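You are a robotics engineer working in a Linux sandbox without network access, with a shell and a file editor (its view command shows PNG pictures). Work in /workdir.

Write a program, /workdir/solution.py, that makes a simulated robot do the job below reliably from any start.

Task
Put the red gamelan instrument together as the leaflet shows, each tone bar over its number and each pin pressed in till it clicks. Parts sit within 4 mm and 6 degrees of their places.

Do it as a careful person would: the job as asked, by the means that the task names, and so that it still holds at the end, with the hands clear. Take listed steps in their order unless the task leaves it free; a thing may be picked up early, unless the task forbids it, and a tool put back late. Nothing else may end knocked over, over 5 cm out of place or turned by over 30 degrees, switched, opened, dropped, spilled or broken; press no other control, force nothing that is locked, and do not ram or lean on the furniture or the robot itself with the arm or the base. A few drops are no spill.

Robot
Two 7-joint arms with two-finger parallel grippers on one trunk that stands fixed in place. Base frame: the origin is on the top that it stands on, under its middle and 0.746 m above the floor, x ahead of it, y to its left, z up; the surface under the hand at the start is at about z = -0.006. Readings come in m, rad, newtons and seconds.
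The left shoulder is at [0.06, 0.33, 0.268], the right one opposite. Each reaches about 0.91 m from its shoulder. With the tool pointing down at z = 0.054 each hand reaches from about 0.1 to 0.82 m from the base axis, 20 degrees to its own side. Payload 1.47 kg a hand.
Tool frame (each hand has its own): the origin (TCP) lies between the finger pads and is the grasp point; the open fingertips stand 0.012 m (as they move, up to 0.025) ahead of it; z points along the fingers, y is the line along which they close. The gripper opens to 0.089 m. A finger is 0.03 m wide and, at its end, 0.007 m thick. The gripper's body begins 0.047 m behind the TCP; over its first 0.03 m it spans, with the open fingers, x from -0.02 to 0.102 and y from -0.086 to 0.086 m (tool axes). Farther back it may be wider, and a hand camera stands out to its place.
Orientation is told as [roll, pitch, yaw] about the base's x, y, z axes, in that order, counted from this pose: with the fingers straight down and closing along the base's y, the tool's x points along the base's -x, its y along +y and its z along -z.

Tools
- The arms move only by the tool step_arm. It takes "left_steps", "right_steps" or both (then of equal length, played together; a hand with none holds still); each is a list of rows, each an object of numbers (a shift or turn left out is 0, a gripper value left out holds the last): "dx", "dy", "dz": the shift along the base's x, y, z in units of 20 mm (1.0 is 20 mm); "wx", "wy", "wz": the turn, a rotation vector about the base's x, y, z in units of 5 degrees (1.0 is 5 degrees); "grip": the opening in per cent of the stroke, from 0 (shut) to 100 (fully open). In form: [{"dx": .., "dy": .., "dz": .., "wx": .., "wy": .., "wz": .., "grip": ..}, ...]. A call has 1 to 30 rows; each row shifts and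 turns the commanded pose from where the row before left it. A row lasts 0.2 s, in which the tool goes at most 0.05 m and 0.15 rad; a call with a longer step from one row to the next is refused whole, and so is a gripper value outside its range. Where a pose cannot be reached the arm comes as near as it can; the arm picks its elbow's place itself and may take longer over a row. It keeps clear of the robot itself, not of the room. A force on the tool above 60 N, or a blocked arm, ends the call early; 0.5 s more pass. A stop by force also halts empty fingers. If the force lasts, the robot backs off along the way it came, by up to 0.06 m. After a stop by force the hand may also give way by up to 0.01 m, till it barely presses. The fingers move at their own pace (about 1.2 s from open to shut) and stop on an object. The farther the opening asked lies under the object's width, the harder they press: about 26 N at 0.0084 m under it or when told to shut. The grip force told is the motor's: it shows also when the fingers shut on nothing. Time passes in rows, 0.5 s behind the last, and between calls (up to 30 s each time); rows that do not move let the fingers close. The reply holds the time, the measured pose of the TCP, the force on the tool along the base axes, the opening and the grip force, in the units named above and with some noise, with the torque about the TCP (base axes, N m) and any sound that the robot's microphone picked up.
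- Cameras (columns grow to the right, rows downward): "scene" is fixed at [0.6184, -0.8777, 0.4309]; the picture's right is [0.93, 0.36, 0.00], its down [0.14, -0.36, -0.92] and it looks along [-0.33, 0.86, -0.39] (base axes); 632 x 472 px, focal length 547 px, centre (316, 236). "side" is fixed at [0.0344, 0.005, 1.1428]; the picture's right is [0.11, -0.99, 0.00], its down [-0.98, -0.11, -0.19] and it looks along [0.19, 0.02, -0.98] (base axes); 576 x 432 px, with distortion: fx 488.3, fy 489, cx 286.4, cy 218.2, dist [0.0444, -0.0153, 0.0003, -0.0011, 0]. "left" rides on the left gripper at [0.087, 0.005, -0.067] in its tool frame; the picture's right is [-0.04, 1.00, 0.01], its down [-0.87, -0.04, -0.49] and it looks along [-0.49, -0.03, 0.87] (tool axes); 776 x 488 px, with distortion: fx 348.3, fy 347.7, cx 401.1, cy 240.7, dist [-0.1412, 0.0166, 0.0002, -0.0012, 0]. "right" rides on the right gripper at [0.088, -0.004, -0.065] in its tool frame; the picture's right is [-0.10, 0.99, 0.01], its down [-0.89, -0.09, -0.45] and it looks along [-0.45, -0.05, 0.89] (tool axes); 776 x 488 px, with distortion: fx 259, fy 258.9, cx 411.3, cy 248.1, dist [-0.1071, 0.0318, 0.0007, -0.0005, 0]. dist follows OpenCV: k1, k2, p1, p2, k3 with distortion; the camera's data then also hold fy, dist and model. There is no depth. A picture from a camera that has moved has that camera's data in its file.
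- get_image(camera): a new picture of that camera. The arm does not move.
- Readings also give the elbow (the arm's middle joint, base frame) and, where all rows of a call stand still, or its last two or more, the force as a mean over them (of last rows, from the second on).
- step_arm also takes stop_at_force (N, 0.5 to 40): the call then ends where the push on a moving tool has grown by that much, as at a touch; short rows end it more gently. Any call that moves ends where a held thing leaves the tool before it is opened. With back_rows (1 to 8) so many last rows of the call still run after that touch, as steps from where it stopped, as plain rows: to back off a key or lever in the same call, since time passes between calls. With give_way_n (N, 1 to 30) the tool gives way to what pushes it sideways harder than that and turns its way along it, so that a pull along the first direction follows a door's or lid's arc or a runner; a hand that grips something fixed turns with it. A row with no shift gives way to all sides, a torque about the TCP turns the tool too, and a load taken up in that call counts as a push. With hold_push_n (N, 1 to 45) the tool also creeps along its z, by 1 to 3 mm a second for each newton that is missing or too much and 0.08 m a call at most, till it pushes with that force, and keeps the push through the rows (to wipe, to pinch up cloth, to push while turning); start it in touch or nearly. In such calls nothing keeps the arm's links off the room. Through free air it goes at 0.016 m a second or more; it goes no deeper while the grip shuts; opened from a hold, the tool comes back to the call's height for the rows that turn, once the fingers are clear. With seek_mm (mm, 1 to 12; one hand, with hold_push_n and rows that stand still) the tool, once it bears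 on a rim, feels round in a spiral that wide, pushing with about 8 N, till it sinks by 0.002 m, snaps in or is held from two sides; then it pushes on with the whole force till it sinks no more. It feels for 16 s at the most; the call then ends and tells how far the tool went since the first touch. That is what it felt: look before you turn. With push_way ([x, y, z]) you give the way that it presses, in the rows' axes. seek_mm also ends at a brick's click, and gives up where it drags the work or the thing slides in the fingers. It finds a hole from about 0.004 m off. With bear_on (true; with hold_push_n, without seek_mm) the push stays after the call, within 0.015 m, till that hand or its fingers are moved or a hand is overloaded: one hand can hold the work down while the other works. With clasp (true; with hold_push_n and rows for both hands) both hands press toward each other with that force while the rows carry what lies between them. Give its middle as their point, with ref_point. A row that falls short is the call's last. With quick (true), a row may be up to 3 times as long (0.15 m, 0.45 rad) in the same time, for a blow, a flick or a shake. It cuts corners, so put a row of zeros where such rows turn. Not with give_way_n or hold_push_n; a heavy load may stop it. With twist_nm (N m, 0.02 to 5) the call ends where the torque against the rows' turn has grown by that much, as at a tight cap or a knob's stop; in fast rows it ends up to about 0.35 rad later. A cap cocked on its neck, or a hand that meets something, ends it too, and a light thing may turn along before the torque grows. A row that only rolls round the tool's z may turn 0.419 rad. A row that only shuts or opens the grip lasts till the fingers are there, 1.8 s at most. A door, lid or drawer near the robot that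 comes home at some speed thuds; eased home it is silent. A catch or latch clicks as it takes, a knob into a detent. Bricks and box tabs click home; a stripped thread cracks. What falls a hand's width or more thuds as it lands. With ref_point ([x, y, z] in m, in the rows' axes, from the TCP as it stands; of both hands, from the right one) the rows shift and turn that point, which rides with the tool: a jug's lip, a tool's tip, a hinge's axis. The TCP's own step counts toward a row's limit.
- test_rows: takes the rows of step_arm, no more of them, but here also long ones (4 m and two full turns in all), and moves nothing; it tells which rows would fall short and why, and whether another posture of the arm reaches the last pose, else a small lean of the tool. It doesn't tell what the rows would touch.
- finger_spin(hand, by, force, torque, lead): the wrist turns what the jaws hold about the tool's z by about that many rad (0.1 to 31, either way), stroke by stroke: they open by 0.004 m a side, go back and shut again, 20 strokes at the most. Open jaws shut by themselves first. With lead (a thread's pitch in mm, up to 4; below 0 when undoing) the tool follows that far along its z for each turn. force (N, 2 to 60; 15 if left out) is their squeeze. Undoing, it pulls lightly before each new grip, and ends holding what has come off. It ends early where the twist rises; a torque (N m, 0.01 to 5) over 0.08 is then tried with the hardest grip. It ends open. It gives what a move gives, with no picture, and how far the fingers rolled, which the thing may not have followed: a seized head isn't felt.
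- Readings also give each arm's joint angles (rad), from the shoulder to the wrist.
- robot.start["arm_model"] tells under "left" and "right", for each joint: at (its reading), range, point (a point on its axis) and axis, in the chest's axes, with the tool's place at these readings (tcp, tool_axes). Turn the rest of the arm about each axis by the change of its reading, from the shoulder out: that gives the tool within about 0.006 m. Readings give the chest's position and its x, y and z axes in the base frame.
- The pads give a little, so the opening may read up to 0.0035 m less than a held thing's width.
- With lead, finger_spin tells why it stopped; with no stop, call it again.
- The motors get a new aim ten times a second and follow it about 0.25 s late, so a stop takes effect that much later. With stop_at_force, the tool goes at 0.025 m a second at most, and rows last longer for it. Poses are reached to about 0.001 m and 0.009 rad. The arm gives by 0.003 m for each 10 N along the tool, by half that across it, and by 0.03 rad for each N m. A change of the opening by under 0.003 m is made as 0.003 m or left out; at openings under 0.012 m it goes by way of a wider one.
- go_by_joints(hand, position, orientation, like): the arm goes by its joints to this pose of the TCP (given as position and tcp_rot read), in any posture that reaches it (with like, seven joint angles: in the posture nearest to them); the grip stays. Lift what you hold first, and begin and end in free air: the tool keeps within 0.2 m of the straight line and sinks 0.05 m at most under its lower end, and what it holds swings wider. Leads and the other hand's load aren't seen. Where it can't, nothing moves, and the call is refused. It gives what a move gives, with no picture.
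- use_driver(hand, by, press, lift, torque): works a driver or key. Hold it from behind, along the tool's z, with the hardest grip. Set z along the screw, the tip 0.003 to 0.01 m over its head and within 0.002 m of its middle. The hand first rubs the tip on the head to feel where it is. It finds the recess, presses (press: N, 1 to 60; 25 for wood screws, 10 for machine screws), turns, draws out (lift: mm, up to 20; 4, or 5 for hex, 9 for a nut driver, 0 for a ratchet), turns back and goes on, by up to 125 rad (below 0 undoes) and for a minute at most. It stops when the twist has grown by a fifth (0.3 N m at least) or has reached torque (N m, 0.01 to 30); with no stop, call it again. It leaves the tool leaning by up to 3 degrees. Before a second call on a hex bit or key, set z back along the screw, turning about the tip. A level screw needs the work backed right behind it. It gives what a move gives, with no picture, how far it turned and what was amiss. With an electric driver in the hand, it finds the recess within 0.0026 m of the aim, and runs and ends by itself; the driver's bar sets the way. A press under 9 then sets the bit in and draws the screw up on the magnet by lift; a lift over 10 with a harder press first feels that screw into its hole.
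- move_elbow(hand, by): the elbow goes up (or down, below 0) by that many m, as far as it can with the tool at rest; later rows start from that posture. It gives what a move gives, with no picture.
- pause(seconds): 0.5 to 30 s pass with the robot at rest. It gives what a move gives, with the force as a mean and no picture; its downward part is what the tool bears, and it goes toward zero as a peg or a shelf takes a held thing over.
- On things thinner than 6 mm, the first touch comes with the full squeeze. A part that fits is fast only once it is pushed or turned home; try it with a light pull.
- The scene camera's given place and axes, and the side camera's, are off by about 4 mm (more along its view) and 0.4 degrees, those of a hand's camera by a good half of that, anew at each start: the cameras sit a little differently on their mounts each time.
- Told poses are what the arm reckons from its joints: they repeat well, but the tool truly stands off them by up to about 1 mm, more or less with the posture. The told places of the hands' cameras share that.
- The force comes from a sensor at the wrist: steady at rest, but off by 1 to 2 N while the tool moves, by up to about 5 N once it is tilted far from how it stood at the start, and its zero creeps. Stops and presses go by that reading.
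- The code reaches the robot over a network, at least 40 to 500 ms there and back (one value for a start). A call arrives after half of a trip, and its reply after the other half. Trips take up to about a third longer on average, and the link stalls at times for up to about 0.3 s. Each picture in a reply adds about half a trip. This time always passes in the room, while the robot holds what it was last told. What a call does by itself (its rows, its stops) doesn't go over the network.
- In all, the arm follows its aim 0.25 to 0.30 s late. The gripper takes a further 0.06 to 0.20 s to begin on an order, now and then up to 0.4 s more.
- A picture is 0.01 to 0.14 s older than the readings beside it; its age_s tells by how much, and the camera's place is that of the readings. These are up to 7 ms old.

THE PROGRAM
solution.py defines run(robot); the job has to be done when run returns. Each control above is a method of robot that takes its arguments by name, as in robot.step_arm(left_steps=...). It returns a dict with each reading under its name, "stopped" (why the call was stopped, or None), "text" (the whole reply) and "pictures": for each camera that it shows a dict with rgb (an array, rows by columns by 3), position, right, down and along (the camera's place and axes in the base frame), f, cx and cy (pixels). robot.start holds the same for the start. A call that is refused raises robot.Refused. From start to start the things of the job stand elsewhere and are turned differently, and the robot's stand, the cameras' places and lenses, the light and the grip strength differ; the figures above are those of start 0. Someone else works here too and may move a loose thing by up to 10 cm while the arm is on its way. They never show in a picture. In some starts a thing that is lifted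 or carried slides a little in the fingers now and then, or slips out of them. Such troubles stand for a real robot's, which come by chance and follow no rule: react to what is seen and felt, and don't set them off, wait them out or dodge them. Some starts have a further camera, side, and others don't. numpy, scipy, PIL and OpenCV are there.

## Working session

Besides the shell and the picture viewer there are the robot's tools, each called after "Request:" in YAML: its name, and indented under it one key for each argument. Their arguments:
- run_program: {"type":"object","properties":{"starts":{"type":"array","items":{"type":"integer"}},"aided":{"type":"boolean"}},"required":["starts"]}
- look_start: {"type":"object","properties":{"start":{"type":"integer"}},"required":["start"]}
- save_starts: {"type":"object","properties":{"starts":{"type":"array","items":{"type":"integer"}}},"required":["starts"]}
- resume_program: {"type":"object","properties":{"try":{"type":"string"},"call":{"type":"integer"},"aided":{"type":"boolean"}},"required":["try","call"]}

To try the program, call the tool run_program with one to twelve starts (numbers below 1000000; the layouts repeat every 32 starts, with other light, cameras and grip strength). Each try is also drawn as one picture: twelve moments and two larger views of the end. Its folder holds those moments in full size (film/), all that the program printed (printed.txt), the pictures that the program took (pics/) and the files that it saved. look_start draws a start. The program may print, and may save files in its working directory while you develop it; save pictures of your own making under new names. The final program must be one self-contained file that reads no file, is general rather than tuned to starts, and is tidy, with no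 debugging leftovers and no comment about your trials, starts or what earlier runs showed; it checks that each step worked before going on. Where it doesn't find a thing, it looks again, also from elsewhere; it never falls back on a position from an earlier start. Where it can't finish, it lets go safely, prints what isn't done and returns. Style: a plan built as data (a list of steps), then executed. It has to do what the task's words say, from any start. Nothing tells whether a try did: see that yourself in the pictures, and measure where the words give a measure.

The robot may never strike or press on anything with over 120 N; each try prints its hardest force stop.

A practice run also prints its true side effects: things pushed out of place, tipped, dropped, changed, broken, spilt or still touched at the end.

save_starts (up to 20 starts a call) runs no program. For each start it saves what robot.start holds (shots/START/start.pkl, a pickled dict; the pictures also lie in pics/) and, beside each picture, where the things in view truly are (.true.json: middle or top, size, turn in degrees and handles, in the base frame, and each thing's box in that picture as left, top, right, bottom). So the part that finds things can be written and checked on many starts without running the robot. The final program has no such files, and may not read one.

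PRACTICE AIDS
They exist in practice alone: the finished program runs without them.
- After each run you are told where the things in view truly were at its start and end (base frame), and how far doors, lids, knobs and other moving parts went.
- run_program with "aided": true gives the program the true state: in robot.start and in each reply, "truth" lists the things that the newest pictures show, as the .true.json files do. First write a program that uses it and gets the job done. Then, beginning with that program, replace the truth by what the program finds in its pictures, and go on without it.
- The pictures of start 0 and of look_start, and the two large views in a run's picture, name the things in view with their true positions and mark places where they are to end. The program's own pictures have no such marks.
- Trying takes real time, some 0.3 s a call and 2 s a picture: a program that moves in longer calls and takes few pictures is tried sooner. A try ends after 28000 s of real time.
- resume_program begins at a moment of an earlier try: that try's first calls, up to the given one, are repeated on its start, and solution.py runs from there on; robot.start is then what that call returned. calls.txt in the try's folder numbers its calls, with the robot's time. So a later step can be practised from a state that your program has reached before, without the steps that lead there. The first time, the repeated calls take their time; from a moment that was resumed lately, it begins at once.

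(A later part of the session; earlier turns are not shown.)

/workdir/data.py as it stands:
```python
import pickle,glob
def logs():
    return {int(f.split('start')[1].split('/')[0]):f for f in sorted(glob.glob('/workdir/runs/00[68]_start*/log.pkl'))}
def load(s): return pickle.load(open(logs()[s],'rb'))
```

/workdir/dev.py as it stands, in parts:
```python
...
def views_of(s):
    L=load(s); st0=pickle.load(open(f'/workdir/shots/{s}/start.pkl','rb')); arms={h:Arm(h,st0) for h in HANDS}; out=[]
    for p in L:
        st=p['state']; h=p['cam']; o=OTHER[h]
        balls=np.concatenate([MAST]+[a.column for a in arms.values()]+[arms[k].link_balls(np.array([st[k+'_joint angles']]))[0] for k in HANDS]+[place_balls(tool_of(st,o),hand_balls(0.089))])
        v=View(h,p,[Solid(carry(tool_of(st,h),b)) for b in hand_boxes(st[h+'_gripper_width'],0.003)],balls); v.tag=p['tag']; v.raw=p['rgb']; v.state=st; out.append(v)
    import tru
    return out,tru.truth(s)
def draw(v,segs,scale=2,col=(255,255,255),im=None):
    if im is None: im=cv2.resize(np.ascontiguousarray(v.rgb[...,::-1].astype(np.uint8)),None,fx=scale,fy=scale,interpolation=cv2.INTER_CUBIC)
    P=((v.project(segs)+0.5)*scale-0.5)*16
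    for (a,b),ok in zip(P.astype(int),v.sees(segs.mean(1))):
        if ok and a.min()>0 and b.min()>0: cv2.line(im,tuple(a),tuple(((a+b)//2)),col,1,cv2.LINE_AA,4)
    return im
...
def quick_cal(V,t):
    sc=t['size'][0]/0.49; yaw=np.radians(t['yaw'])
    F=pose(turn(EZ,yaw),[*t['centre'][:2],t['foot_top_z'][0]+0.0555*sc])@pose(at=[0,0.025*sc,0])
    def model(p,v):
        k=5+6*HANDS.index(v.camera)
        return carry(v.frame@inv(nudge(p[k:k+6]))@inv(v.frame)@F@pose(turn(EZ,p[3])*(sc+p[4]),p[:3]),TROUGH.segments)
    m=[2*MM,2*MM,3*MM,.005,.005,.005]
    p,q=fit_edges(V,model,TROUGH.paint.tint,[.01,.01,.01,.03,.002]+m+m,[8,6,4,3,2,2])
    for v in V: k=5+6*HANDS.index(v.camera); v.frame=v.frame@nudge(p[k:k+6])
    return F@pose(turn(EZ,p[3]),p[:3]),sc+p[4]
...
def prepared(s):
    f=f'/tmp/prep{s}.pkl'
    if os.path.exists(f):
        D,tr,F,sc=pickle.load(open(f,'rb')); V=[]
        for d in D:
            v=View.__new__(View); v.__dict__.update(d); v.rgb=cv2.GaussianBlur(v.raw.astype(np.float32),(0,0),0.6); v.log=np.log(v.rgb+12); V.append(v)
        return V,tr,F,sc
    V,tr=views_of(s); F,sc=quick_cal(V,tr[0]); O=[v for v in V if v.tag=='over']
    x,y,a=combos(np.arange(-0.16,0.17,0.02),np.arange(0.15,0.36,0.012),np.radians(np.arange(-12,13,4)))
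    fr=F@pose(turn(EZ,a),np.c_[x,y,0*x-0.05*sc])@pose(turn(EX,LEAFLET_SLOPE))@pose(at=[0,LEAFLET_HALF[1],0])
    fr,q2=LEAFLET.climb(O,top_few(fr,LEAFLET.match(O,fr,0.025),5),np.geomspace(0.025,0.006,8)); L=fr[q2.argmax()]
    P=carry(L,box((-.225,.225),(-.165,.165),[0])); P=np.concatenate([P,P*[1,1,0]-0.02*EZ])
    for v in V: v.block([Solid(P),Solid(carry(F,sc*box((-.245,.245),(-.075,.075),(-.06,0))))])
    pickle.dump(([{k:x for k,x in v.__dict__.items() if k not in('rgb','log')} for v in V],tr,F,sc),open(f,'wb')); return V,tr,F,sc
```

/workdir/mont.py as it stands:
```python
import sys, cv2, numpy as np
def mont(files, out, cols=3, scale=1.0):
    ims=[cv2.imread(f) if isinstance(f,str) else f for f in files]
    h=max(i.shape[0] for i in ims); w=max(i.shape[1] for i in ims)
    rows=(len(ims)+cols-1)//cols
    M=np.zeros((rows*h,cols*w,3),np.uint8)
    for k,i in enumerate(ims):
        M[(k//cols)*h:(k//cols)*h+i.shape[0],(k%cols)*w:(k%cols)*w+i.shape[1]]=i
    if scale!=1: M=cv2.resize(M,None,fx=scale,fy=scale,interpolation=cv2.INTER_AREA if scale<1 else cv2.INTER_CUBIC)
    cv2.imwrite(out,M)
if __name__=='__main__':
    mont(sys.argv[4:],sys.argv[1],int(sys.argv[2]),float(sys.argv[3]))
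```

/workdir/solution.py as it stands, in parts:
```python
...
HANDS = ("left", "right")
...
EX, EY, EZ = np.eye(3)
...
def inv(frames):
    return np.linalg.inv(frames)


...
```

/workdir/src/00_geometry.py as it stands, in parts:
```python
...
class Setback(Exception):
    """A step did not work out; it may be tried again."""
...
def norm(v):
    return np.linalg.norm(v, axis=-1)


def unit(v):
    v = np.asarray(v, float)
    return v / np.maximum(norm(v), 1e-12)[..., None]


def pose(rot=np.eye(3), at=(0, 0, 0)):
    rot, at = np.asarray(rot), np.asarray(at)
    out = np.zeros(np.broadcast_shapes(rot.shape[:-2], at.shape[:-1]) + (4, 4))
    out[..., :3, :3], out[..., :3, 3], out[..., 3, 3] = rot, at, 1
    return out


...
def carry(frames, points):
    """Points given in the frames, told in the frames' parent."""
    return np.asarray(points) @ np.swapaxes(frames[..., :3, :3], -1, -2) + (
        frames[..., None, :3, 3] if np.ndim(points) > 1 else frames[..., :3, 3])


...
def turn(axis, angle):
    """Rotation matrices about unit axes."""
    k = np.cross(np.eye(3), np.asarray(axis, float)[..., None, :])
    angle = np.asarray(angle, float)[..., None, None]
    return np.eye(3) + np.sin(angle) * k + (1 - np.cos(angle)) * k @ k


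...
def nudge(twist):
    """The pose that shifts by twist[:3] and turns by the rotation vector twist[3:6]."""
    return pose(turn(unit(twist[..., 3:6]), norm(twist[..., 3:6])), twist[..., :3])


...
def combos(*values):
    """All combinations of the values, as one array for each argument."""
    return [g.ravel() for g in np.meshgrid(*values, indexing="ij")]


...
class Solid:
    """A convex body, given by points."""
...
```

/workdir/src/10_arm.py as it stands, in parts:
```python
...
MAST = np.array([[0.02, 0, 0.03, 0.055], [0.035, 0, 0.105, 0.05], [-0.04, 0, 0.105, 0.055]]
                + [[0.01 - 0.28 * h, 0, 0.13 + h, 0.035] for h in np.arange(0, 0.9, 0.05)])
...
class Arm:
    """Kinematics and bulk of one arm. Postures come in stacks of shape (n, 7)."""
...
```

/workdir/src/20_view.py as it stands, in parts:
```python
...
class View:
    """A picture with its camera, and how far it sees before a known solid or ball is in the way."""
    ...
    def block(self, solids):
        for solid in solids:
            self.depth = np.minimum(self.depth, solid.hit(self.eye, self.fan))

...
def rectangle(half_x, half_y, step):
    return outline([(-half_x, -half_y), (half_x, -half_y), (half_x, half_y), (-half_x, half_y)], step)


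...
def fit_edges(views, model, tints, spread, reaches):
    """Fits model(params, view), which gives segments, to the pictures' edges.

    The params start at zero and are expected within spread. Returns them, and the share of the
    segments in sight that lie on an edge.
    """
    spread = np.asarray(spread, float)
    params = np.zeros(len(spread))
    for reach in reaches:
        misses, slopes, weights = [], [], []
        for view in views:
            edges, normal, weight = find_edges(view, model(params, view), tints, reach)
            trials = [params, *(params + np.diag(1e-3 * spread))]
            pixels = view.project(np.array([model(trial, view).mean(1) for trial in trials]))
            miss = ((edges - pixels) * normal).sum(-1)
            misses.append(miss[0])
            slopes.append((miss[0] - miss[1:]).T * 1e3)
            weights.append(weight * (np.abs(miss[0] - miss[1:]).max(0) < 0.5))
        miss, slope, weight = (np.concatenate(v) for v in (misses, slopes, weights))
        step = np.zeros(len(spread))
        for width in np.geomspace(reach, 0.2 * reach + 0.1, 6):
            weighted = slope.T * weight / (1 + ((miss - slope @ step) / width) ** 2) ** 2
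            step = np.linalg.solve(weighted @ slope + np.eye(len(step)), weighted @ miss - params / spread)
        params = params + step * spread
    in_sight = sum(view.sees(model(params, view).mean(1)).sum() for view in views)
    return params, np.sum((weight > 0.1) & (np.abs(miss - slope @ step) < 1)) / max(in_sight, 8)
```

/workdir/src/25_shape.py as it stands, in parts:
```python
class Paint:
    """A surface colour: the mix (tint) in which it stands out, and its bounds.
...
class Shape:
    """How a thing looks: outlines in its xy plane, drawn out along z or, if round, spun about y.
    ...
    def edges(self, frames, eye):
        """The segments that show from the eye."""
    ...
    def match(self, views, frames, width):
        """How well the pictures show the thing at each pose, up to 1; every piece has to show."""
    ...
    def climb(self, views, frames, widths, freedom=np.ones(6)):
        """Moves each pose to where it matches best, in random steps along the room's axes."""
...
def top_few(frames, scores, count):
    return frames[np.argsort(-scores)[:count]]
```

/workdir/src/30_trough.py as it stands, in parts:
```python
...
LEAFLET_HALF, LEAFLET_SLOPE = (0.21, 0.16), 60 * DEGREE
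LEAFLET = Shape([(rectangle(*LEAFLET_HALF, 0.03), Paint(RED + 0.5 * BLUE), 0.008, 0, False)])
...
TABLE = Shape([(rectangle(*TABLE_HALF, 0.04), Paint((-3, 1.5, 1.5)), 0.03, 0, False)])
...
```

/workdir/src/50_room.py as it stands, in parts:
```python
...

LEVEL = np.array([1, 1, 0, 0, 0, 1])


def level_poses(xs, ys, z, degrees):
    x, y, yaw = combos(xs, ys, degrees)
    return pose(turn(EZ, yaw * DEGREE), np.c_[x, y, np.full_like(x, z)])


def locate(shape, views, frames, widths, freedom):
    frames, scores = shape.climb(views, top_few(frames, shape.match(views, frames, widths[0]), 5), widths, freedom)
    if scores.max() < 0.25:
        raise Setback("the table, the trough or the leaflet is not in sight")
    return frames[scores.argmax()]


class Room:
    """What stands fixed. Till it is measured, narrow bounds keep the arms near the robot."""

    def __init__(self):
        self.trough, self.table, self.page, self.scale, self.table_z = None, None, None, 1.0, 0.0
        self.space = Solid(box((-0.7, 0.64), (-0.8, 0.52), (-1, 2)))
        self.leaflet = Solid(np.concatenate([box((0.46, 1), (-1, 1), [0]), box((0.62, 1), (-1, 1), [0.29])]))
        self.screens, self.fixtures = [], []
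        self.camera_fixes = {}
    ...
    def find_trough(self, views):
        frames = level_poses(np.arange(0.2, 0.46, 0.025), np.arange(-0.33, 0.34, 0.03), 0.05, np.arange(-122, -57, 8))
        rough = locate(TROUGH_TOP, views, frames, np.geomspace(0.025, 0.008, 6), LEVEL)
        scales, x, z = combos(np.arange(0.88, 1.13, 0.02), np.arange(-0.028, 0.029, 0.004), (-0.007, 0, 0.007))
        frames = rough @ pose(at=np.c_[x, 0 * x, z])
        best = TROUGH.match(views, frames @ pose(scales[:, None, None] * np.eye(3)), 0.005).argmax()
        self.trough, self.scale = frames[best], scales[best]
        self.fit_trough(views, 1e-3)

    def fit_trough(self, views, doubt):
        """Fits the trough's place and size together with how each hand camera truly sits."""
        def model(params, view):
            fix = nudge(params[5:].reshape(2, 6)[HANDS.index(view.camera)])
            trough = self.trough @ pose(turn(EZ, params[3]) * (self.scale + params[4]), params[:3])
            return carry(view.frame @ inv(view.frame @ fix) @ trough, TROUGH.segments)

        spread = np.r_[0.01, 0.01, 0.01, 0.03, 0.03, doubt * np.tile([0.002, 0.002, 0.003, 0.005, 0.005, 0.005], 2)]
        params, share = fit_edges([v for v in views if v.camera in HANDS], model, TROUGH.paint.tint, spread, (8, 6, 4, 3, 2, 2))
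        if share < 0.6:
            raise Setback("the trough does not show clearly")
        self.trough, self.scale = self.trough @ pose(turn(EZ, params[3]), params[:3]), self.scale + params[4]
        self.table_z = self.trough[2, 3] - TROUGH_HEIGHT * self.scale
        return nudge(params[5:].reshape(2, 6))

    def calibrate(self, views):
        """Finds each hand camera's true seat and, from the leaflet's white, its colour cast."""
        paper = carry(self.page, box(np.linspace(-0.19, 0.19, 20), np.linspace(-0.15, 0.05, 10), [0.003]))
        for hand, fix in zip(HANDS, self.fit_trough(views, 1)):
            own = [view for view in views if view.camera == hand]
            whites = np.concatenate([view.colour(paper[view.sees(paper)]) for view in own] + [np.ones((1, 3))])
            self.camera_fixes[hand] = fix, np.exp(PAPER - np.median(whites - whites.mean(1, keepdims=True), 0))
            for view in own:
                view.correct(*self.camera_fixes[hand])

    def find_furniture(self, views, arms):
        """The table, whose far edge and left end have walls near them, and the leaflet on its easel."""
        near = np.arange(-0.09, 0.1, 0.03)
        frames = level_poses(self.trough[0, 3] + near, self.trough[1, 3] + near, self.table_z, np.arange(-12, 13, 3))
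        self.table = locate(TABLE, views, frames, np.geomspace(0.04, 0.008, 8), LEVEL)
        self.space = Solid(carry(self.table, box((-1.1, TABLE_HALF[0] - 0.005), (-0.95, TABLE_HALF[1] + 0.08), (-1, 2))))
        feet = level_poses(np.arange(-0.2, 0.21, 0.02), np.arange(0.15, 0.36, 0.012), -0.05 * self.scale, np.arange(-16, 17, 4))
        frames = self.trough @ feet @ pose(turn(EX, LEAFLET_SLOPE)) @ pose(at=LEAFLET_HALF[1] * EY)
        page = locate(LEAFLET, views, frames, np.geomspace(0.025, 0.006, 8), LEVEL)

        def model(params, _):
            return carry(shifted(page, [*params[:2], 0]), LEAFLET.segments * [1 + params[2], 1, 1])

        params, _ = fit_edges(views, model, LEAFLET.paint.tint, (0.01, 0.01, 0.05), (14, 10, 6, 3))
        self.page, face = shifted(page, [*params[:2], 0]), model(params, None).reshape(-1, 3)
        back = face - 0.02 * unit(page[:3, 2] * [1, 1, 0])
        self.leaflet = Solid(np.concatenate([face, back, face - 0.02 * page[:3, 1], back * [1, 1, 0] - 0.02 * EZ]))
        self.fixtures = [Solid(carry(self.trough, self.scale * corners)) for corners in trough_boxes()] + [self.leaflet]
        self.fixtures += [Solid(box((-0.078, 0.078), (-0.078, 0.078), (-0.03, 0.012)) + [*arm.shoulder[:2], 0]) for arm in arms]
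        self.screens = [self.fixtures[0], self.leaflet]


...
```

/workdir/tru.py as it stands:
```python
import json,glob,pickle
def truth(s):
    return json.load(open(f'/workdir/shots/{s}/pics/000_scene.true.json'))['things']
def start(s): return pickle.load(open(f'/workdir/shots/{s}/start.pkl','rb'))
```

```bash
cd /workdir && cat > /tmp/m.py <<'E'
from dev import *
import tru
ims=[]
for s in sorted(logs()):
    V,tr=views_of(s); views=[v for v in V if v.tag=='over']; F,sc=pickle.load(open(f'/tmp/prep{s}.pkl','rb'))[2:]
    frames = level_poses(np.arange(0.2, 0.46, 0.025), np.arange(-0.33, 0.34, 0.03), 0.05, np.arange(-122, -57, 8))
    rough = locate(TROUGH_TOP, views, frames, np.geomspace(0.025, 0.008, 6), LEVEL)
    d=inv(F)@rough
    scales, x, z = combos(np.arange(0.88, 1.13, 0.02), np.arange(-0.028, 0.029, 0.004), (-0.007, 0, 0.007))
    frames = rough @ pose(at=np.c_[x, 0 * x, z])
    m = TROUGH.match(views, frames @ pose(scales[:, None, None] * np.eye(3)), 0.005); best=m.argmax()
    T,k=frames[best],scales[best]
    model=lambda p,v: carry(T @ pose(turn(EZ, p[3]) * (k + p[4]), p[:3]),TROUGH.segments)
    p,share=fit_edges(views,model,TROUGH.paint.tint,[.01,.01,.01,.03,.03],(8,6,4,3,2,2))
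    print(s,d[:3,3]*1e3,round(np.degrees(d[1,0]),1),'|',(inv(F)@T)[:3,3]*1e3,round(k-sc,3),m.max().round(2),'|',(inv(F)@T@pose(at=p[:3]))[:3,3]*1e3,round(k+p[4]-sc,4),round(share,2),flush=True)
E
./py /tmp/m.py
```

```text
0 [-14.458  -1.559  -3.446] 0.3 | [ 1.542 -1.481  3.554] -0.001 0.8 | [ 1.534 -3.695  5.618] -0.0134 0.63
2 [-5.158 -1.467  0.303] -0.4 | [-1.158 -1.493 -6.697] 0.0 0.79 | [ 0.704 -1.821 -8.627] 0.0074 0.94
7 [ 0.346 -3.159 -0.785] -0.2 | [ 0.346 -3.159 -0.785] -0.002 0.79 | [ 0.961 -1.014  1.439] 0.0029 0.7
9 [-8.716 -1.739 -0.051] -0.3 | [ 3.283 -1.812 -0.051] -0.006 0.8 | [-0.179 -0.635 10.122] -0.0153 0.57
10 [-16.719   0.31   -6.026] 0.0 | [-0.719  0.31  -6.026] 0.011 0.72 | [ 1.011  1.787 -0.169] 0.0055 0.57
12 [-12.73    0.917  -0.429] 0.2 | [-0.73   0.95  -0.429] 0.01 0.85 | [-1.109  0.891  1.173] 0.007 0.97
14 [12.687 -0.739  1.024] 0.2 | [ 0.687 -0.787 -5.976] -0.0 0.74 | [  4.513   0.531 -10.667] 0.0195 0.76
15 [-5.904 -2.419  0.181] 0.1 | [ 2.096 -2.409  7.181] -0.012 0.82 | [ 2.665 -2.45   7.17 ] -0.0155 0.71
17 [-0.027 -2.296  4.52 ] -0.1 | [ 3.973 -2.301 -2.48 ] 0.006 0.82 | [ 2.439 -1.139 -0.735] 0.0051 0.98
18 [ 0.349  0.129 -3.525] 0.1 | [ -3.651   0.123 -10.525] 0.006 0.74 | [-1.451  2.537 -1.261] 0.0014 0.97
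19 [15.881  0.54   7.669] -0.3 | [-0.119  0.633  0.669] -0.013 0.81 | [ 2.043  1.138 -2.646] 0.0005 0.96
22 [-6.818 -0.025 -1.979] -0.1 | [ 1.182 -0.042  5.021] -0.025 0.77 | [1.432 1.722 2.874] -0.0164 0.68
26 [-16.888  -0.082   1.628] 0.2 | [3.112 0.001 8.628] -0.018 0.81 | [3.542 0.146 8.364] -0.0235 0.73
28 [ 2.73  -2.638  3.532] 0.1 | [ 2.73  -2.638 10.532] -0.02 0.82 | [ 0.587 -2.284  4.424] -0.0095 0.99
29 [ 1.373 -1.924 -5.142] 0.4 | [ 1.373 -1.924  1.858] -0.002 0.82 | [ 2.634 -2.529  1.359] -0.0068 0.98
31 [-8.409 -4.738 -2.469] 0.2 | [ 3.591 -4.7    4.531] -0.009 0.82 | [ 1.584 -3.53   4.435] -0.0051 0.95
```

```bash
cd /workdir && python3 - <<'E'
import re
p='src/50_room.py'; s=open(p).read()
s=s.replace("self.fit_trough(views, 1e-3)","self.fit_trough(views)").replace("def fit_trough(self, views, doubt):","def fit_trough(self, views):").replace("doubt * np.tile","np.tile").replace("self.fit_trough(views, 1))","self.fit_trough(views))")
open(p,'w').write(s)
E
cat > /tmp/m.py <<'E'
from dev import *
import tru
out=[];ims=[]
for s in sorted(logs()):
    V,tr=views_of(s); st0=tru.start(s); arms=[Arm(h,st0) for h in HANDS]
    t0=time.time(); room=Room(); O=[v for v in V if v.tag=='over']
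    room.find_trough(O); z0=room.table_z; room.find_furniture(O,arms); t1=time.time()
    im=draw(O[1],TABLE.edges(room.table,O[1].eye),1); im=draw(O[1],LEAFLET.edges(room.page,O[1].eye),1,(255,0,255),im)
    for a in arms: im=draw(O[1],rectangle(.078,.078,.02)+[*a.shoulder[:2],0],1,(0,255,255),im)
    ims.append(im)
    for v in V: v.block(room.screens)
    room.calibrate(V)
    w=[PAPER-np.log(room.camera_fixes[h][1]) for h in HANDS]; out+=w
    print(s,(carry(room.trough,[0,-0.025*room.scale,0])[:2]-tr[0]['centre'][:2])*1e3,round(room.scale-tr[0]['size'][0]/.49,4),round(1e3*(z0-tr[0]['foot_top_z'][0]),1),round(1e3*(room.table_z-tr[0]['foot_top_z'][0]),1),*w,flush=True)
print(np.mean(out,0),np.std(out,0)); mont(ims,'v/a.png',4,0.5)
E
./py /tmp/m.py
```

```text
0 [ 0.027 -0.405] 0.0014 3.3 0.6 [ 0.011  0.049 -0.062] [-0.019  0.027 -0.008]
2 [0.143 0.531] 0.0016 -4.9 0.2 [ 0.002 -0.001 -0.003] [-0.02   0.065 -0.046]
7 [-0.513  0.276] 0.0008 0.4 0.2 [ 0.105  0.002 -0.11 ] [ 0.045 -0.025 -0.022]
9 [-0.174 -0.838] 0.0004 3.9 -0.0 [ 0.029  0.029 -0.059] [ 0.049  0.013 -0.064]
10 [-0.638  0.914] -0.0006 -1.2 -0.2 [-0.033  0.055 -0.022] [ 0.03   0.008 -0.039]
12 [0.015 0.434] -0.0006 -2.3 -0.2 [-0.    -0.003  0.001] [ 0.058  0.008 -0.067]
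14 [-0.566 -0.39 ] 0.0011 -7.8 -0.0 [ 0.014  0.019 -0.034] [ 0.059 -0.029 -0.032]
15 [-0.58   0.643] 0.001 7.9 -1.0 [ 0.036  0.007 -0.045] [ 0.085  0.023 -0.109]
17 [-0.117 -0.63 ] 0.0024 -1.3 -0.8 [ 0.013  0.037 -0.051] [ 0.061  0.028 -0.091]
18 [0.516 0.476] -0.0006 -4.5 -0.8 [ 0.104 -0.04  -0.067] [ 0.04   0.03  -0.071]
19 [-0.     0.475] -0.0001 -2.0 -0.7 [ 0.071  0.017 -0.088] [ 0.116  0.    -0.118]
22 [-0.247  0.583] -0.0001 5.2 0.4 [ 0.041  0.038 -0.086] [ 0.058 -0.008 -0.053]
26 [0.582 1.158] 0.002 8.8 0.7 [-0.004 -0.002  0.004] [ 0.043  0.024 -0.069]
28 [ 0.254 -0.585] -0.0005 6.8 -0.1 [ 0.045  0.047 -0.094] [ 0.072 -0.004 -0.069]
29 [ 0.209 -0.439] 0.002 0.4 0.5 [ 0.025  0.027 -0.055] [ 0.046  0.033 -0.081]
31 [-0.381  0.207] -0.0002 4.3 -0.3 [ 0.107  0.01  -0.12 ] [ 0.022  0.026 -0.05 ]
[ 0.041  0.016 -0.059] [0.037 0.023 0.033]
```

View /workdir/v/a.png

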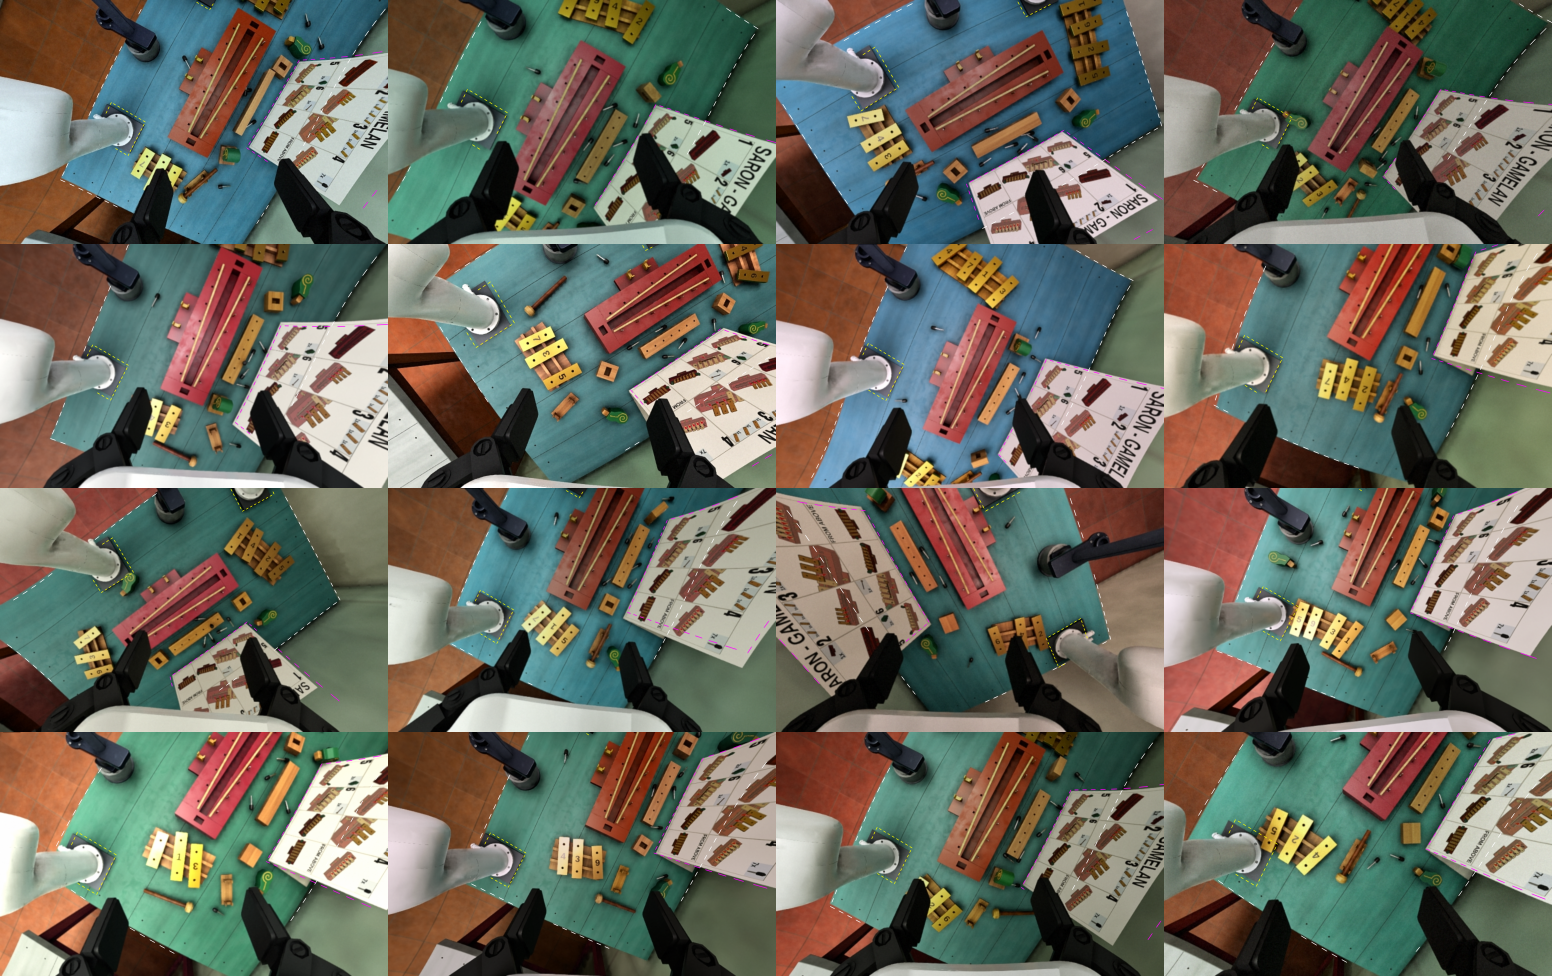

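```bash
cd /workdir && sed -i 's/^PAPER = .*/PAPER = np.array([0.043, 0.017, -0.06])/' src/30_trough.py && cat > /tmp/m.py <<'E'
from dev import *
import tru
out=[];ims=[]
for s in sorted(logs()):
    V,tr=views_of(s); st0=tru.start(s); arms=[Arm(h,st0) for h in HANDS]
    S=View('scene',st0['pictures']['scene'],[],MAST)
    room=Room(); O=[v for v in V if v.tag=='over']
    room.find_trough(O); room.find_furniture(O+[S],arms)
    p0=room.page
    room.calibrate(V)
    model=lambda p,v: carry(p0@nudge(p[:6]),LEAFLET.segments*[1+p[6],1+p[7],1])
    p,sh=fit_edges(V+[S],model,LEAFLET.paint.tint,[.01]*3+[.05]*5,(20,14,10,6,3,2))
    P=p0@nudge(p[:6])
    print(s,p[:3]*1e3,np.degrees(p[3:6]).round(1),(1+p[6:])*LEAFLET_HALF,round(sh,2),round(room.scale,2),flush=True)
    if s in (0,9,17,18):
      for v in (O[1],S):
        im=draw(v,LEAFLET.edges(p0,v.eye),1,(255,0,255)); im=draw(v,model(p,0),1,(255,0,0),im); ims.append(im)
mont(ims,'v/a.png',4,0.5)
E
./py /tmp/m.py
```

```text
0 [  0.838 -16.714  -1.879] [-0.4 -0.2  0.1] [0.205 0.147] 0.91 1.06
2 [ 2.089 -9.836  2.431] [0.4 0.7 0.4] [0.207 0.145] 0.86 1.0
7 [ -1.289 -15.873  -0.911] [-0.   0.7  0.3] [0.201 0.144] 0.94 1.02
9 [ -4.251 -15.918   0.366] [-0.5 -0.5 -0.2] [0.209 0.15 ] 0.81 1.05
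10 [ 7.44  -2.33   2.204] [-1.8 -1.2 -0.9] [0.224 0.161] 0.77 1.05
12 [ 1.051 -1.335  1.659] [-0.3 -0.7 -0.5] [0.217 0.157] 0.91 0.93
14 [ 5.031 -5.837  5.681] [-0.2 -0.1 -0.1] [0.211 0.149] 0.77 0.94
15 [ -2.393  -2.49  -10.923] [-0.1  0.8  0.5] [0.201 0.162] 0.69 0.97
17 [-1.323  0.99  -1.424] [0.2 0.5 0.2] [0.201 0.16 ] 0.82 0.99
18 [16.63  4.45  5.67] [-0.3 -0.2 -0.2] [0.228 0.163] 0.84 1.01
19 [-6.179  4.338  0.056] [ 0.2 -0.5 -0.4] [0.225 0.162] 0.89 0.93
22 [ -2.973 -10.46   -5.98 ] [-0.5 -0.6 -0.5] [0.213 0.153] 0.82 0.97
26 [ -9.799 -16.451  -9.401] [-0.9 -0.4 -0.2] [0.208 0.148] 0.76 0.94
28 [ -3.01  -13.649  -8.703] [0.1 0.7 0.5] [0.209 0.149] 0.84 1.0
29 [ -4.185 -13.068 -10.397] [-2.8 -0.4 -0.2] [0.205 0.146] 0.73 1.02
31 [-1.667  1.741 -4.291] [ 0.1 -1.2 -0.7] [0.216 0.164] 0.84 0.95
```

View /workdir/v/a.png

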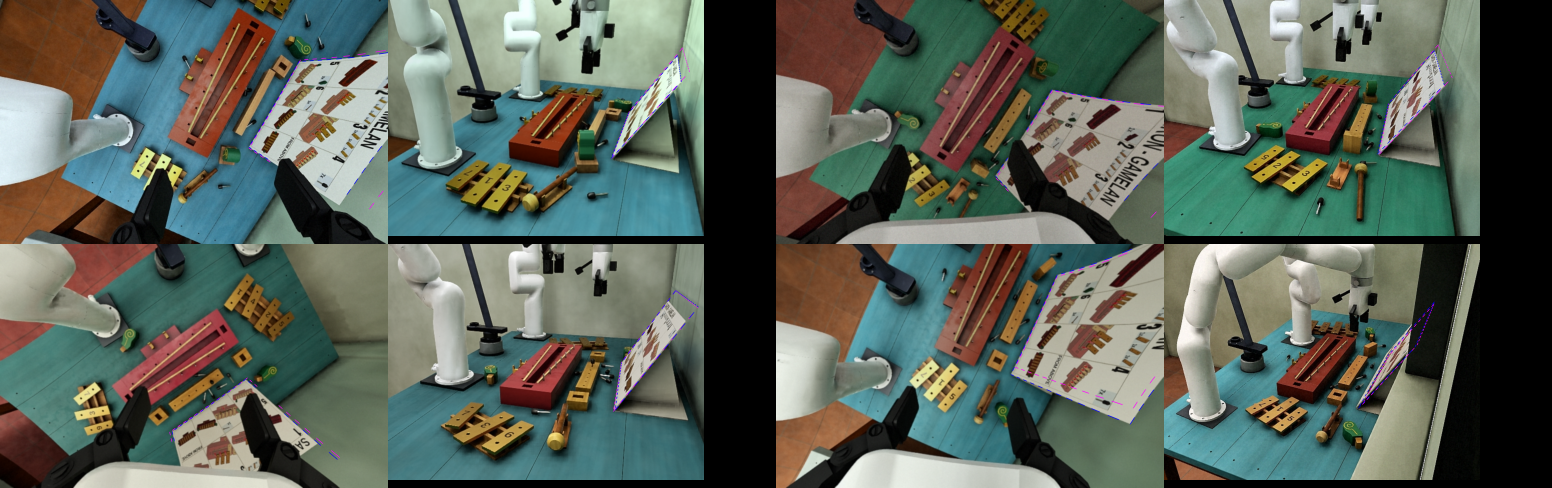

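```bash
cd /workdir && python3 - <<'E'
p='src/30_trough.py'; s=open(p).read()
a=s.index("LEAFLET_HALF,"); b=s.index("PAPER =")
s=s[:a]+"""LEAFLET = Shape([(rectangle(0.21, 0.151, 0.03) + 0.151 * EY, Paint(RED + 0.5 * BLUE), 0.008, 0, False)])
LEAFLET_SLOPE = 60 * DEGREE
"""+s[b:]
open(p,'w').write(s)
p='src/50_room.py'; s=open(p).read()
a=s.index("        frames = self.trough @ feet"); b=s.index("        self.fixtures = [Solid(carry(self.trough")
s=s[:a]+"""        frames = np.concatenate([self.trough @ feet @ pose(size * turn(EX, LEAFLET_SLOPE)) for size in (0.98, 1.06)])
        page = locate(LEAFLET, views[:3], frames, np.geomspace(0.025, 0.006, 8), LEVEL)

        def moved(params):
            return pose(turn(EZ, params[3]) @ page[:3, :3] * (1 + params[4]), page[:3, 3] + params[:3])

        self.page = moved(fit_edges(views, lambda params, _: carry(moved(params), LEAFLET.segments), LEAFLET.paint.tint,
                                    (0.01, 0.01, 0.002, 0.02, 0.05), (20, 14, 10, 6, 3))[0])
        face = carry(self.page, LEAFLET.segments[:, 0])
        back = face - 0.02 * unit(self.page[:3, 2] * [1, 1, 0])
        self.leaflet = Solid(np.concatenate([face, back, face - 0.02 * self.page[:3, 1], back * [1, 1, 0] - 0.02 * EZ]))
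"""+s[b:]
s=s.replace("self.table = locate(TABLE, views, frames","self.table = locate(TABLE, views[:3], frames").replace("np.linspace(-0.15, 0.05, 10)","np.linspace(0.01, 0.21, 10)")
open(p,'w').write(s)
p='dev.py'; s=open(p).read()
a=s.index("    V,tr=views_of(s); F,sc=quick_cal")
b=s.index("    pickle.dump(([{k:x")
s=s[:a]+"""    import tru
    V,tr=views_of(s); room=Room(); O=[v for v in V if v.tag=='over']; room.find_trough(O); room.find_furniture(O,[Arm(h,tru.start(s)) for h in HANDS])
    for v in V: v.block(room.screens)
    room.calibrate(V); F,sc=room.trough,room.scale
"""+s[b:]
open(p,'w').write(s)
E
cat > /tmp/m.py <<'E'
from dev import *
import tru
out=[];ims=[]
for s in sorted(logs()):
    V,tr=views_of(s); st0=tru.start(s); arms=[Arm(h,st0) for h in HANDS]
    S=View('scene',st0['pictures']['scene'],[],MAST)
    room=Room(); O=[v for v in V if v.tag=='over']
    room.find_trough(O); room.find_furniture(O+[S],arms)
    p0=room.page
    room.calibrate(V); room.find_furniture(O+[S]+[v for v in V if v.tag!='over'],arms)
    print(s,(room.page-p0)[:3,3]*1e3,round(1e3*(room.page[2,3]-room.table_z),1),norm(room.page[:3,0]).round(3),norm(p0[:3,0]).round(3),LEAFLET.match(V,room.page,0.002).round(2),LEAFLET.match(V,room.page,0.006).round(2),(room.table-room.trough)[:2,3],flush=True)
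E
./py /tmp/m.py
```

```text
0 [-0.139 -1.93   0.763] 5.2 0.977 0.978 0.79 0.85 [0.012 0.004]
2 [ 2.599 -2.028  4.9  ] 6.2 0.983 0.98 0.81 0.9 [0.019 0.002]
7 [ 0.274  2.051 -0.808] 5.8 0.954 0.957 0.82 0.92 [ 0.046 -0.005]
9 [-2.661  2.016  2.613] 5.5 0.997 0.997 0.79 0.89 [ 0.014 -0.002]
10 [-6.202  1.642  5.345] 5.5 1.06 1.088 0.85 0.9 [ 0.032 -0.004]
12 [-2.099  0.299  0.555] 5.5 1.033 1.038 0.85 0.89 [ 0.02  -0.018]
14 [ 3.234 -0.218  2.484] 5.0 1.001 0.992 0.73 0.85 [ 0.026 -0.033]
15 [ 6.562  4.302 -5.613] 4.9 0.955 0.94 0.74 0.87 [0.031 0.027]
17 [ 1.888 -2.443  0.368] 4.9 0.954 0.933 0.78 0.89 [ 0.015 -0.001]
18 [ -1.578 -33.635   3.413] 6.4 1.084 0.949 0.81 0.89 [0.019 0.011]
19 [ 0.785  0.404 -1.25 ] 6.0 1.071 1.069 0.83 0.89 [ 0.013 -0.003]
22 [ 1.123  1.495 -2.42 ] 5.3 1.012 0.998 0.81 0.9 [ 0.017 -0.045]
26 [-0.241  0.147  0.966] 5.0 0.989 0.967 0.79 0.89 [0.062 0.011]
28 [ 5.176  2.823 -5.442] 5.4 0.991 0.976 0.56 0.62 [0.008 0.   ]
29 [-3.286  5.836 10.635] 5.4 0.967 0.985 0.83 0.89 [0.029 0.001]
31 [ 2.362  0.551 -0.339] 5.5 1.029 1.028 0.58 0.57 [-0.011 -0.056]
```

```bash
cd /workdir && cat > /tmp/m.py <<'E'
from dev import *
import tru
out=[];ims=[]
for s in (28,31):
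    V,tr=views_of(s); st0=tru.start(s); arms=[Arm(h,st0) for h in HANDS]
    S=View('scene',st0['pictures']['scene'],[],MAST)
    room=Room(); O=[v for v in V if v.tag=='over']
    room.find_trough(O); room.find_furniture(O+[S],arms)
    room.calibrate(V); room.find_furniture(O+[S]+[v for v in V if v.tag!='over'],arms)
    for v in (O[1],V[7],S):
        im=draw(v,LEAFLET.edges(room.page,v.eye),1,(255,0,255));im=draw(v,TABLE.edges(room.table,v.eye),1,(255,255,255),im); ims.append(im)
mont(ims,'v/a.png',3,0.6)
E
./py /tmp/m.py
```

```text
(no output)
```

View /workdir/v/a.png

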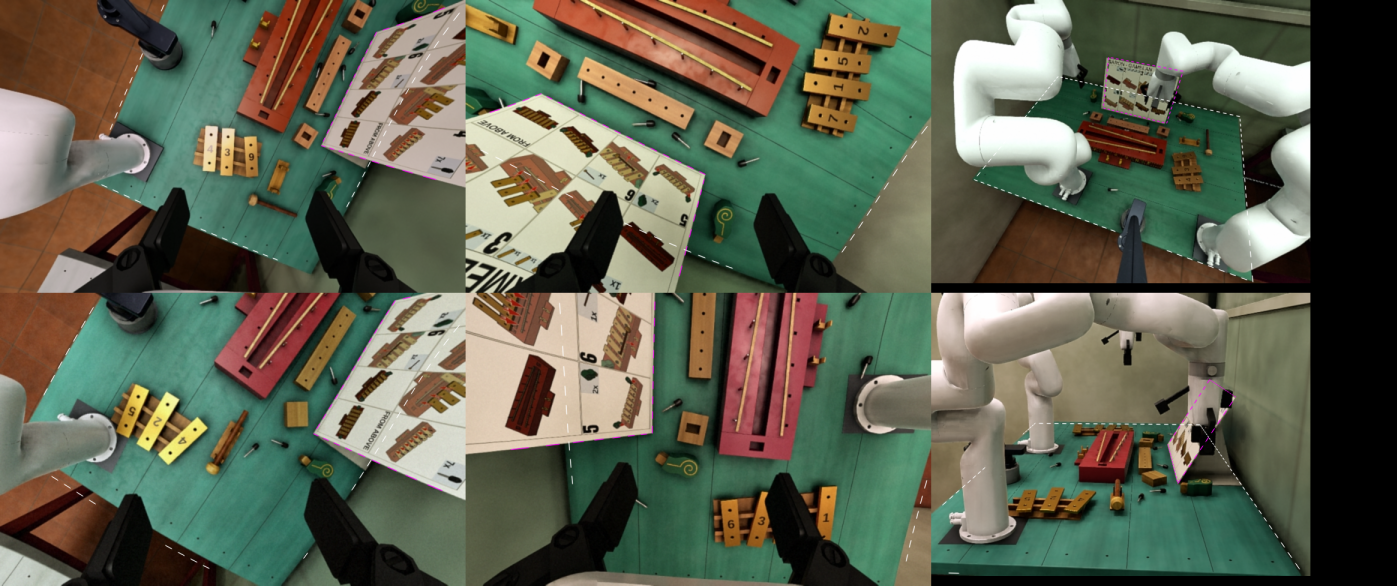

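```bash
cd /workdir && python3 - <<'E'
p='src/50_room.py'; s=open(p).read()
a=s.index("def locate("); b=s.index("class Room:")
s=s[:a]+'''def locate(shape, views, frames, width):
    """The best of these poses of a large thing, slid on the level to where it matches."""
    frames = top_few(frames, shape.match(views, frames, width), 5)
    frames, scores = shape.climb(views, frames, np.geomspace(width, 0.007, 8), LEVEL)
    if scores.max() < 0.25:
        raise Setback("the table, the trough or the leaflet is not in sight")
    return frames[scores.argmax()]


def trace(shape, views, frame, spread, reaches):
    """The frame, shifted, turned on the level, scaled and stretched along x to fit the edges; and their share."""
    def moved(params):
        return pose(turn(EZ, params[3]) @ frame[:3, :3] * (1 + params[4] + params[5] * EX), frame[:3, 3] + params[:3])

    params, share = fit_edges(views, lambda params, _: carry(moved(params), shape.segments), shape.paint.tint, spread, reaches)
    return moved(params), share


'''+s[b:]
s=s.replace("locate(TROUGH_TOP, views, frames, np.geomspace(0.025, 0.008, 6), LEVEL)","locate(TROUGH_TOP, views, frames, 0.025)")
s=s.replace("""        self.table = locate(TABLE, views[:3], frames, np.geomspace(0.04, 0.008, 8), LEVEL)
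""","""        frames = np.concatenate([frames @ pose(np.diag([1, length, 1])) for length in (0.94, 1.03)])
        self.table, _ = trace(TABLE, views, locate(TABLE, views[:3], frames, 0.04), (0.03, 0.03, 1e-5, 0.02, 0.05, 0.05), WIDE)
""")
a=s.index("        page = locate(LEAFLET"); b=s.index("        face = carry(")
s=s[:a]+"""        self.page, _ = trace(LEAFLET, views, locate(LEAFLET, views[:3], frames, 0.025), (0.01, 0.01, 0.002, 0.02, 0.05, 1e-5), WIDE)
"""+s[b:]
s=s.replace("LEVEL = np.array([1, 1, 0, 0, 0, 1])\n","LEVEL = np.array([1, 1, 0, 0, 0, 1])\nWIDE = (30, 20, 14, 10, 6, 3)\n")
open(p,'w').write(s)
E
cat > /tmp/m.py <<'E'
from dev import *
import tru
out=[];ims=[]
for s in sorted(logs()):
    V,tr=views_of(s); st0=tru.start(s); arms=[Arm(h,st0) for h in HANDS]
    S=View('scene',st0['pictures']['scene'],[],MAST)
    room=Room(); O=[v for v in V if v.tag=='over']
    room.find_trough(O); room.find_furniture(O+[S],arms)
    p0=room.table
    for v in V+[S]: v.block(room.screens)
    room.calibrate(V); room.find_furniture(O+[S]+[v for v in V if v.tag!='over'],arms)
    print(s,(room.table-p0)[:3,3]*1e3,norm(room.table[:3,:2].T)*TABLE_HALF,norm(p0[:3,:2].T)*TABLE_HALF,TABLE.match(V,room.table,0.004).round(2),LEAFLET.match(V,room.page,0.002).round(2),(room.table-room.trough)[:2,3],round(np.degrees(room.table[1,0]),1),flush=True)
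E
./py /tmp/m.py
```

```text
0 [-0.347  5.554 -2.589] [0.424 0.65 ] [0.422 0.645] 0.89 0.79 [ 0.013 -0.001] 1.0
2 [ 1.199 15.955  5.177] [0.425 0.65 ] [0.424 0.669] 0.83 0.8 [ 0.015 -0.001] 0.2
7 [ 4.627 -0.523 -0.277] [0.424 0.65 ] [0.422 0.647] 0.91 0.81 [ 0.041 -0.002] -2.3
9 [ 0.011  3.053 -6.011] [0.424 0.649] [0.422 0.646] 0.9 0.79 [ 0.015 -0.002] -3.5
10 [5.19  2.432 4.76 ] [0.424 0.649] [0.425 0.659] 0.81 0.85 [ 0.028 -0.004] 5.1
12 [-1.877  2.171 -1.559] [0.424 0.649] [0.426 0.65 ] 0.84 0.85 [ 0.014 -0.009] 1.5
14 [-0.593 13.074  8.108] [0.425 0.65 ] [0.427 0.671] 0.88 0.72 [ 0.025 -0.035] 5.6
15 [-11.397  16.523  -8.805] [0.424 0.65 ] [0.431 0.629] 0.85 0.67 [0.031 0.02 ] 6.3
17 [2.369 3.079 0.566] [0.424 0.649] [0.424 0.652] 0.88 0.78 [0.015 0.   ] 5.5
18 [-22.98   -7.243  -3.355] [0.424 0.65 ] [0.439 0.646] 0.88 0.5 [0.019 0.016] 4.0
19 [-0.577 19.336 15.47 ] [0.424 0.649] [0.433 0.674] 0.91 0.84 [ 0.016 -0.001] -1.8
22 [-3.215 41.32  -4.83 ] [0.424 0.649] [0.418 0.651] 0.9 0.79 [0.016 0.001] 5.4
26 [-20.348  27.246  -8.353] [0.424 0.651] [0.437 0.618] 0.86 0.81 [0.047 0.017] -1.5
28 [ 5.897 31.467 -2.677] [0.424 0.649] [0.425 0.618] 0.89 0.46 [ 0.015 -0.006] 4.1
29 [-6.151  3.513  0.101] [0.425 0.65 ] [0.43  0.652] 0.88 0.83 [0.021 0.005] 1.3
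31 [ 4.102  6.685 -4.592] [0.424 0.649] [0.424 0.643] 0.87 0.52 [-0.002 -0.032] -3.2
```

```bash
cd /workdir && python3 - <<'E'
p='src/50_room.py'; s=open(p).read()
s=s.replace("shape.match(views, frames, width), 5)","shape.match(views[:3], frames, width), 5)").replace("np.geomspace(width, 0.007, 8), LEVEL)","np.geomspace(width, 0.006, 12), LEVEL)")
s=s.replace("""        frames = np.concatenate([frames @ pose(np.diag([1, length, 1])) for length in (0.94, 1.03)])
        self.table, _ = trace(TABLE, views, locate(TABLE, views[:3], frames, 0.04), (0.03, 0.03, 1e-5, 0.02, 0.05, 0.05), WIDE)
""","""        self.table, _ = trace(TABLE, views, locate(TABLE, views, frames, 0.04), (0.03, 0.03, 1e-5, 0.02, 1e-5), WIDE)
""")
s=s.replace("locate(LEAFLET, views[:3], frames, 0.025), (0.01, 0.01, 0.002, 0.02, 0.05, 1e-5), WIDE)","locate(LEAFLET, views, frames, 0.025), (0.01, 0.01, 0.002, 0.02, 0.05), WIDE)")
s=s.replace(" * (1 + params[4] + params[5] * EX)"," * (1 + params[4])").replace("turned on the level, scaled and stretched along x to fit","turned on the level and scaled to fit")
open(p,'w').write(s)
E
sed -i 's/    for v in V+\[S\]: v.block(room.screens)//; s/TABLE.match(V,room.table,0.004).round(2),/TABLE.match(V,room.table,0.004).round(2),np.array([LEAFLET.match([v],room.page,0.003) for v in V]).round(1),/; s/norm(room.table\[:3,:2\].T)\*TABLE_HALF,norm(p0\[:3,:2\].T)\*TABLE_HALF/norm(room.page[:3,0]).round(3)/' /tmp/m.py; ./py /tmp/m.py
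```

```text
0 [ 2.496 10.502 -2.774] 0.977 0.77 [0.6 0.6 0.5 0.5 0.6 0.  0.5 0.7 0.6 0.6 0.5 0.7 0.8 0.  0.5 0.6] 0.79 [ 0.013 -0.001] 1.0
2 [ 2.371 -2.653  5.247] 0.983 0.74 [0.6 0.7 0.6 0.7 0.7 0.  0.5 0.8 0.7 0.6 0.5 0.5 0.5 0.  0.5 0.7] 0.81 [ 0.016 -0.001] 0.1
7 [ 2.139  2.636 -0.245] 0.954 0.82 [0.6 0.7 0.5 0.7 0.7 0.  0.4 0.7 0.8 0.7 0.6 0.6 0.7 0.  0.5 0.7] 0.82 [ 0.041 -0.002] -2.3
9 [-0.172  4.022 -3.966] 0.997 0.77 [0.6 0.7 0.4 0.7 0.7 0.5 0.6 0.7 0.6 0.7 0.6 0.6 0.7 0.4 0.5 0.8] 0.79 [ 0.015 -0.002] -3.5
10 [ 5.865 -6.046  4.746] 1.06 0.69 [0.7 0.6 0.4 0.6 0.6 0.  0.5 0.7 0.7 0.7 0.  0.7 0.7 0.  0.4 0.7] 0.85 [ 0.028 -0.003] 5.2
12 [-1.114  1.508 -1.582] 1.033 0.68 [0.7 0.5 0.6 0.6 0.  0.5 0.3 0.7 0.6 0.7 0.5 0.7 0.7 0.5 0.5 0.7] 0.85 [ 0.014 -0.009] 1.5
14 [ 2.853 -7.676  7.866] 1.002 0.74 [0.5 0.7 0.5 0.6 0.7 0.  0.5 0.6 0.6 0.5 0.5 0.6 0.6 0.  0.6 0.7] 0.73 [ 0.025 -0.035] 5.6
15 [-2.726 -4.453 -8.347] 0.955 0.75 [0.6 0.5 0.7 0.6 0.6 0.6 0.7 0.7 0.7 0.6 0.  0.7 0.7 0.  0.4 0.7] 0.74 [0.031 0.02 ] 6.2
17 [1.51  2.323 0.442] 0.954 0.76 [0.6 0.7 0.5 0.6 0.7 0.  0.6 0.7 0.7 0.6 0.6 0.7 0.7 0.  0.5 0.7] 0.78 [0.015 0.001] 5.5
18 [-15.719  -2.74    1.096] 1.084 0.72 [0.8 0.6 0.7 0.5 0.  0.  0.6 0.7 0.7 0.7 0.6 0.7 0.7 0.7 0.5 0.7] 0.81 [0.02  0.016] 4.0
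19 [ 6.891 -6.055 15.518] 1.071 0.78 [0.7 0.7 0.5 0.6 0.4 0.6 0.4 0.7 0.6 0.5 0.6 0.5 0.6 0.  0.4 0.7] 0.83 [ 0.017 -0.001] -1.8
22 [-3.142 39.847 -4.77 ] 1.012 0.76 [0.7 0.5 0.7 0.6 0.  0.  0.5 0.7 0.7 0.7 0.5 0.7 0.6 0.  0.4 0.8] 0.81 [0.016 0.001] 5.3
26 [-7.144 -4.062 -5.03 ] 0.989 0.73 [0.6 0.6 0.6 0.6 0.7 0.  0.3 0.8 0.7 0.7 0.5 0.7 0.7 0.  0.5 0.8] 0.79 [0.048 0.016] -1.6
28 [ 7.998 -1.184 -2.958] 0.991 0.73 [0.7 0.6 0.6 0.6 0.7 0.5 0.5 0.7 0.8 0.1 0.5 0.7 0.7 0.6 0.5 0.8] 0.56 [ 0.015 -0.006] 4.1
29 [-11.071   3.977   0.06 ] 0.967 0.78 [0.7 0.5 0.4 0.7 0.4 0.4 0.  0.7 0.7 0.7 0.4 0.7 0.6 0.  0.4 0.7] 0.83 [0.021 0.005] 1.3
31 [ 3.57  -0.413 -4.486] 1.029 0.69 [0.7 0.6 0.5 0.7 0.7 0.  0.  0.8 0.7 0.2 0.6 0.6 0.  0.5 0.6 0.7] 0.57 [-0.002 -0.033] -3.3
```

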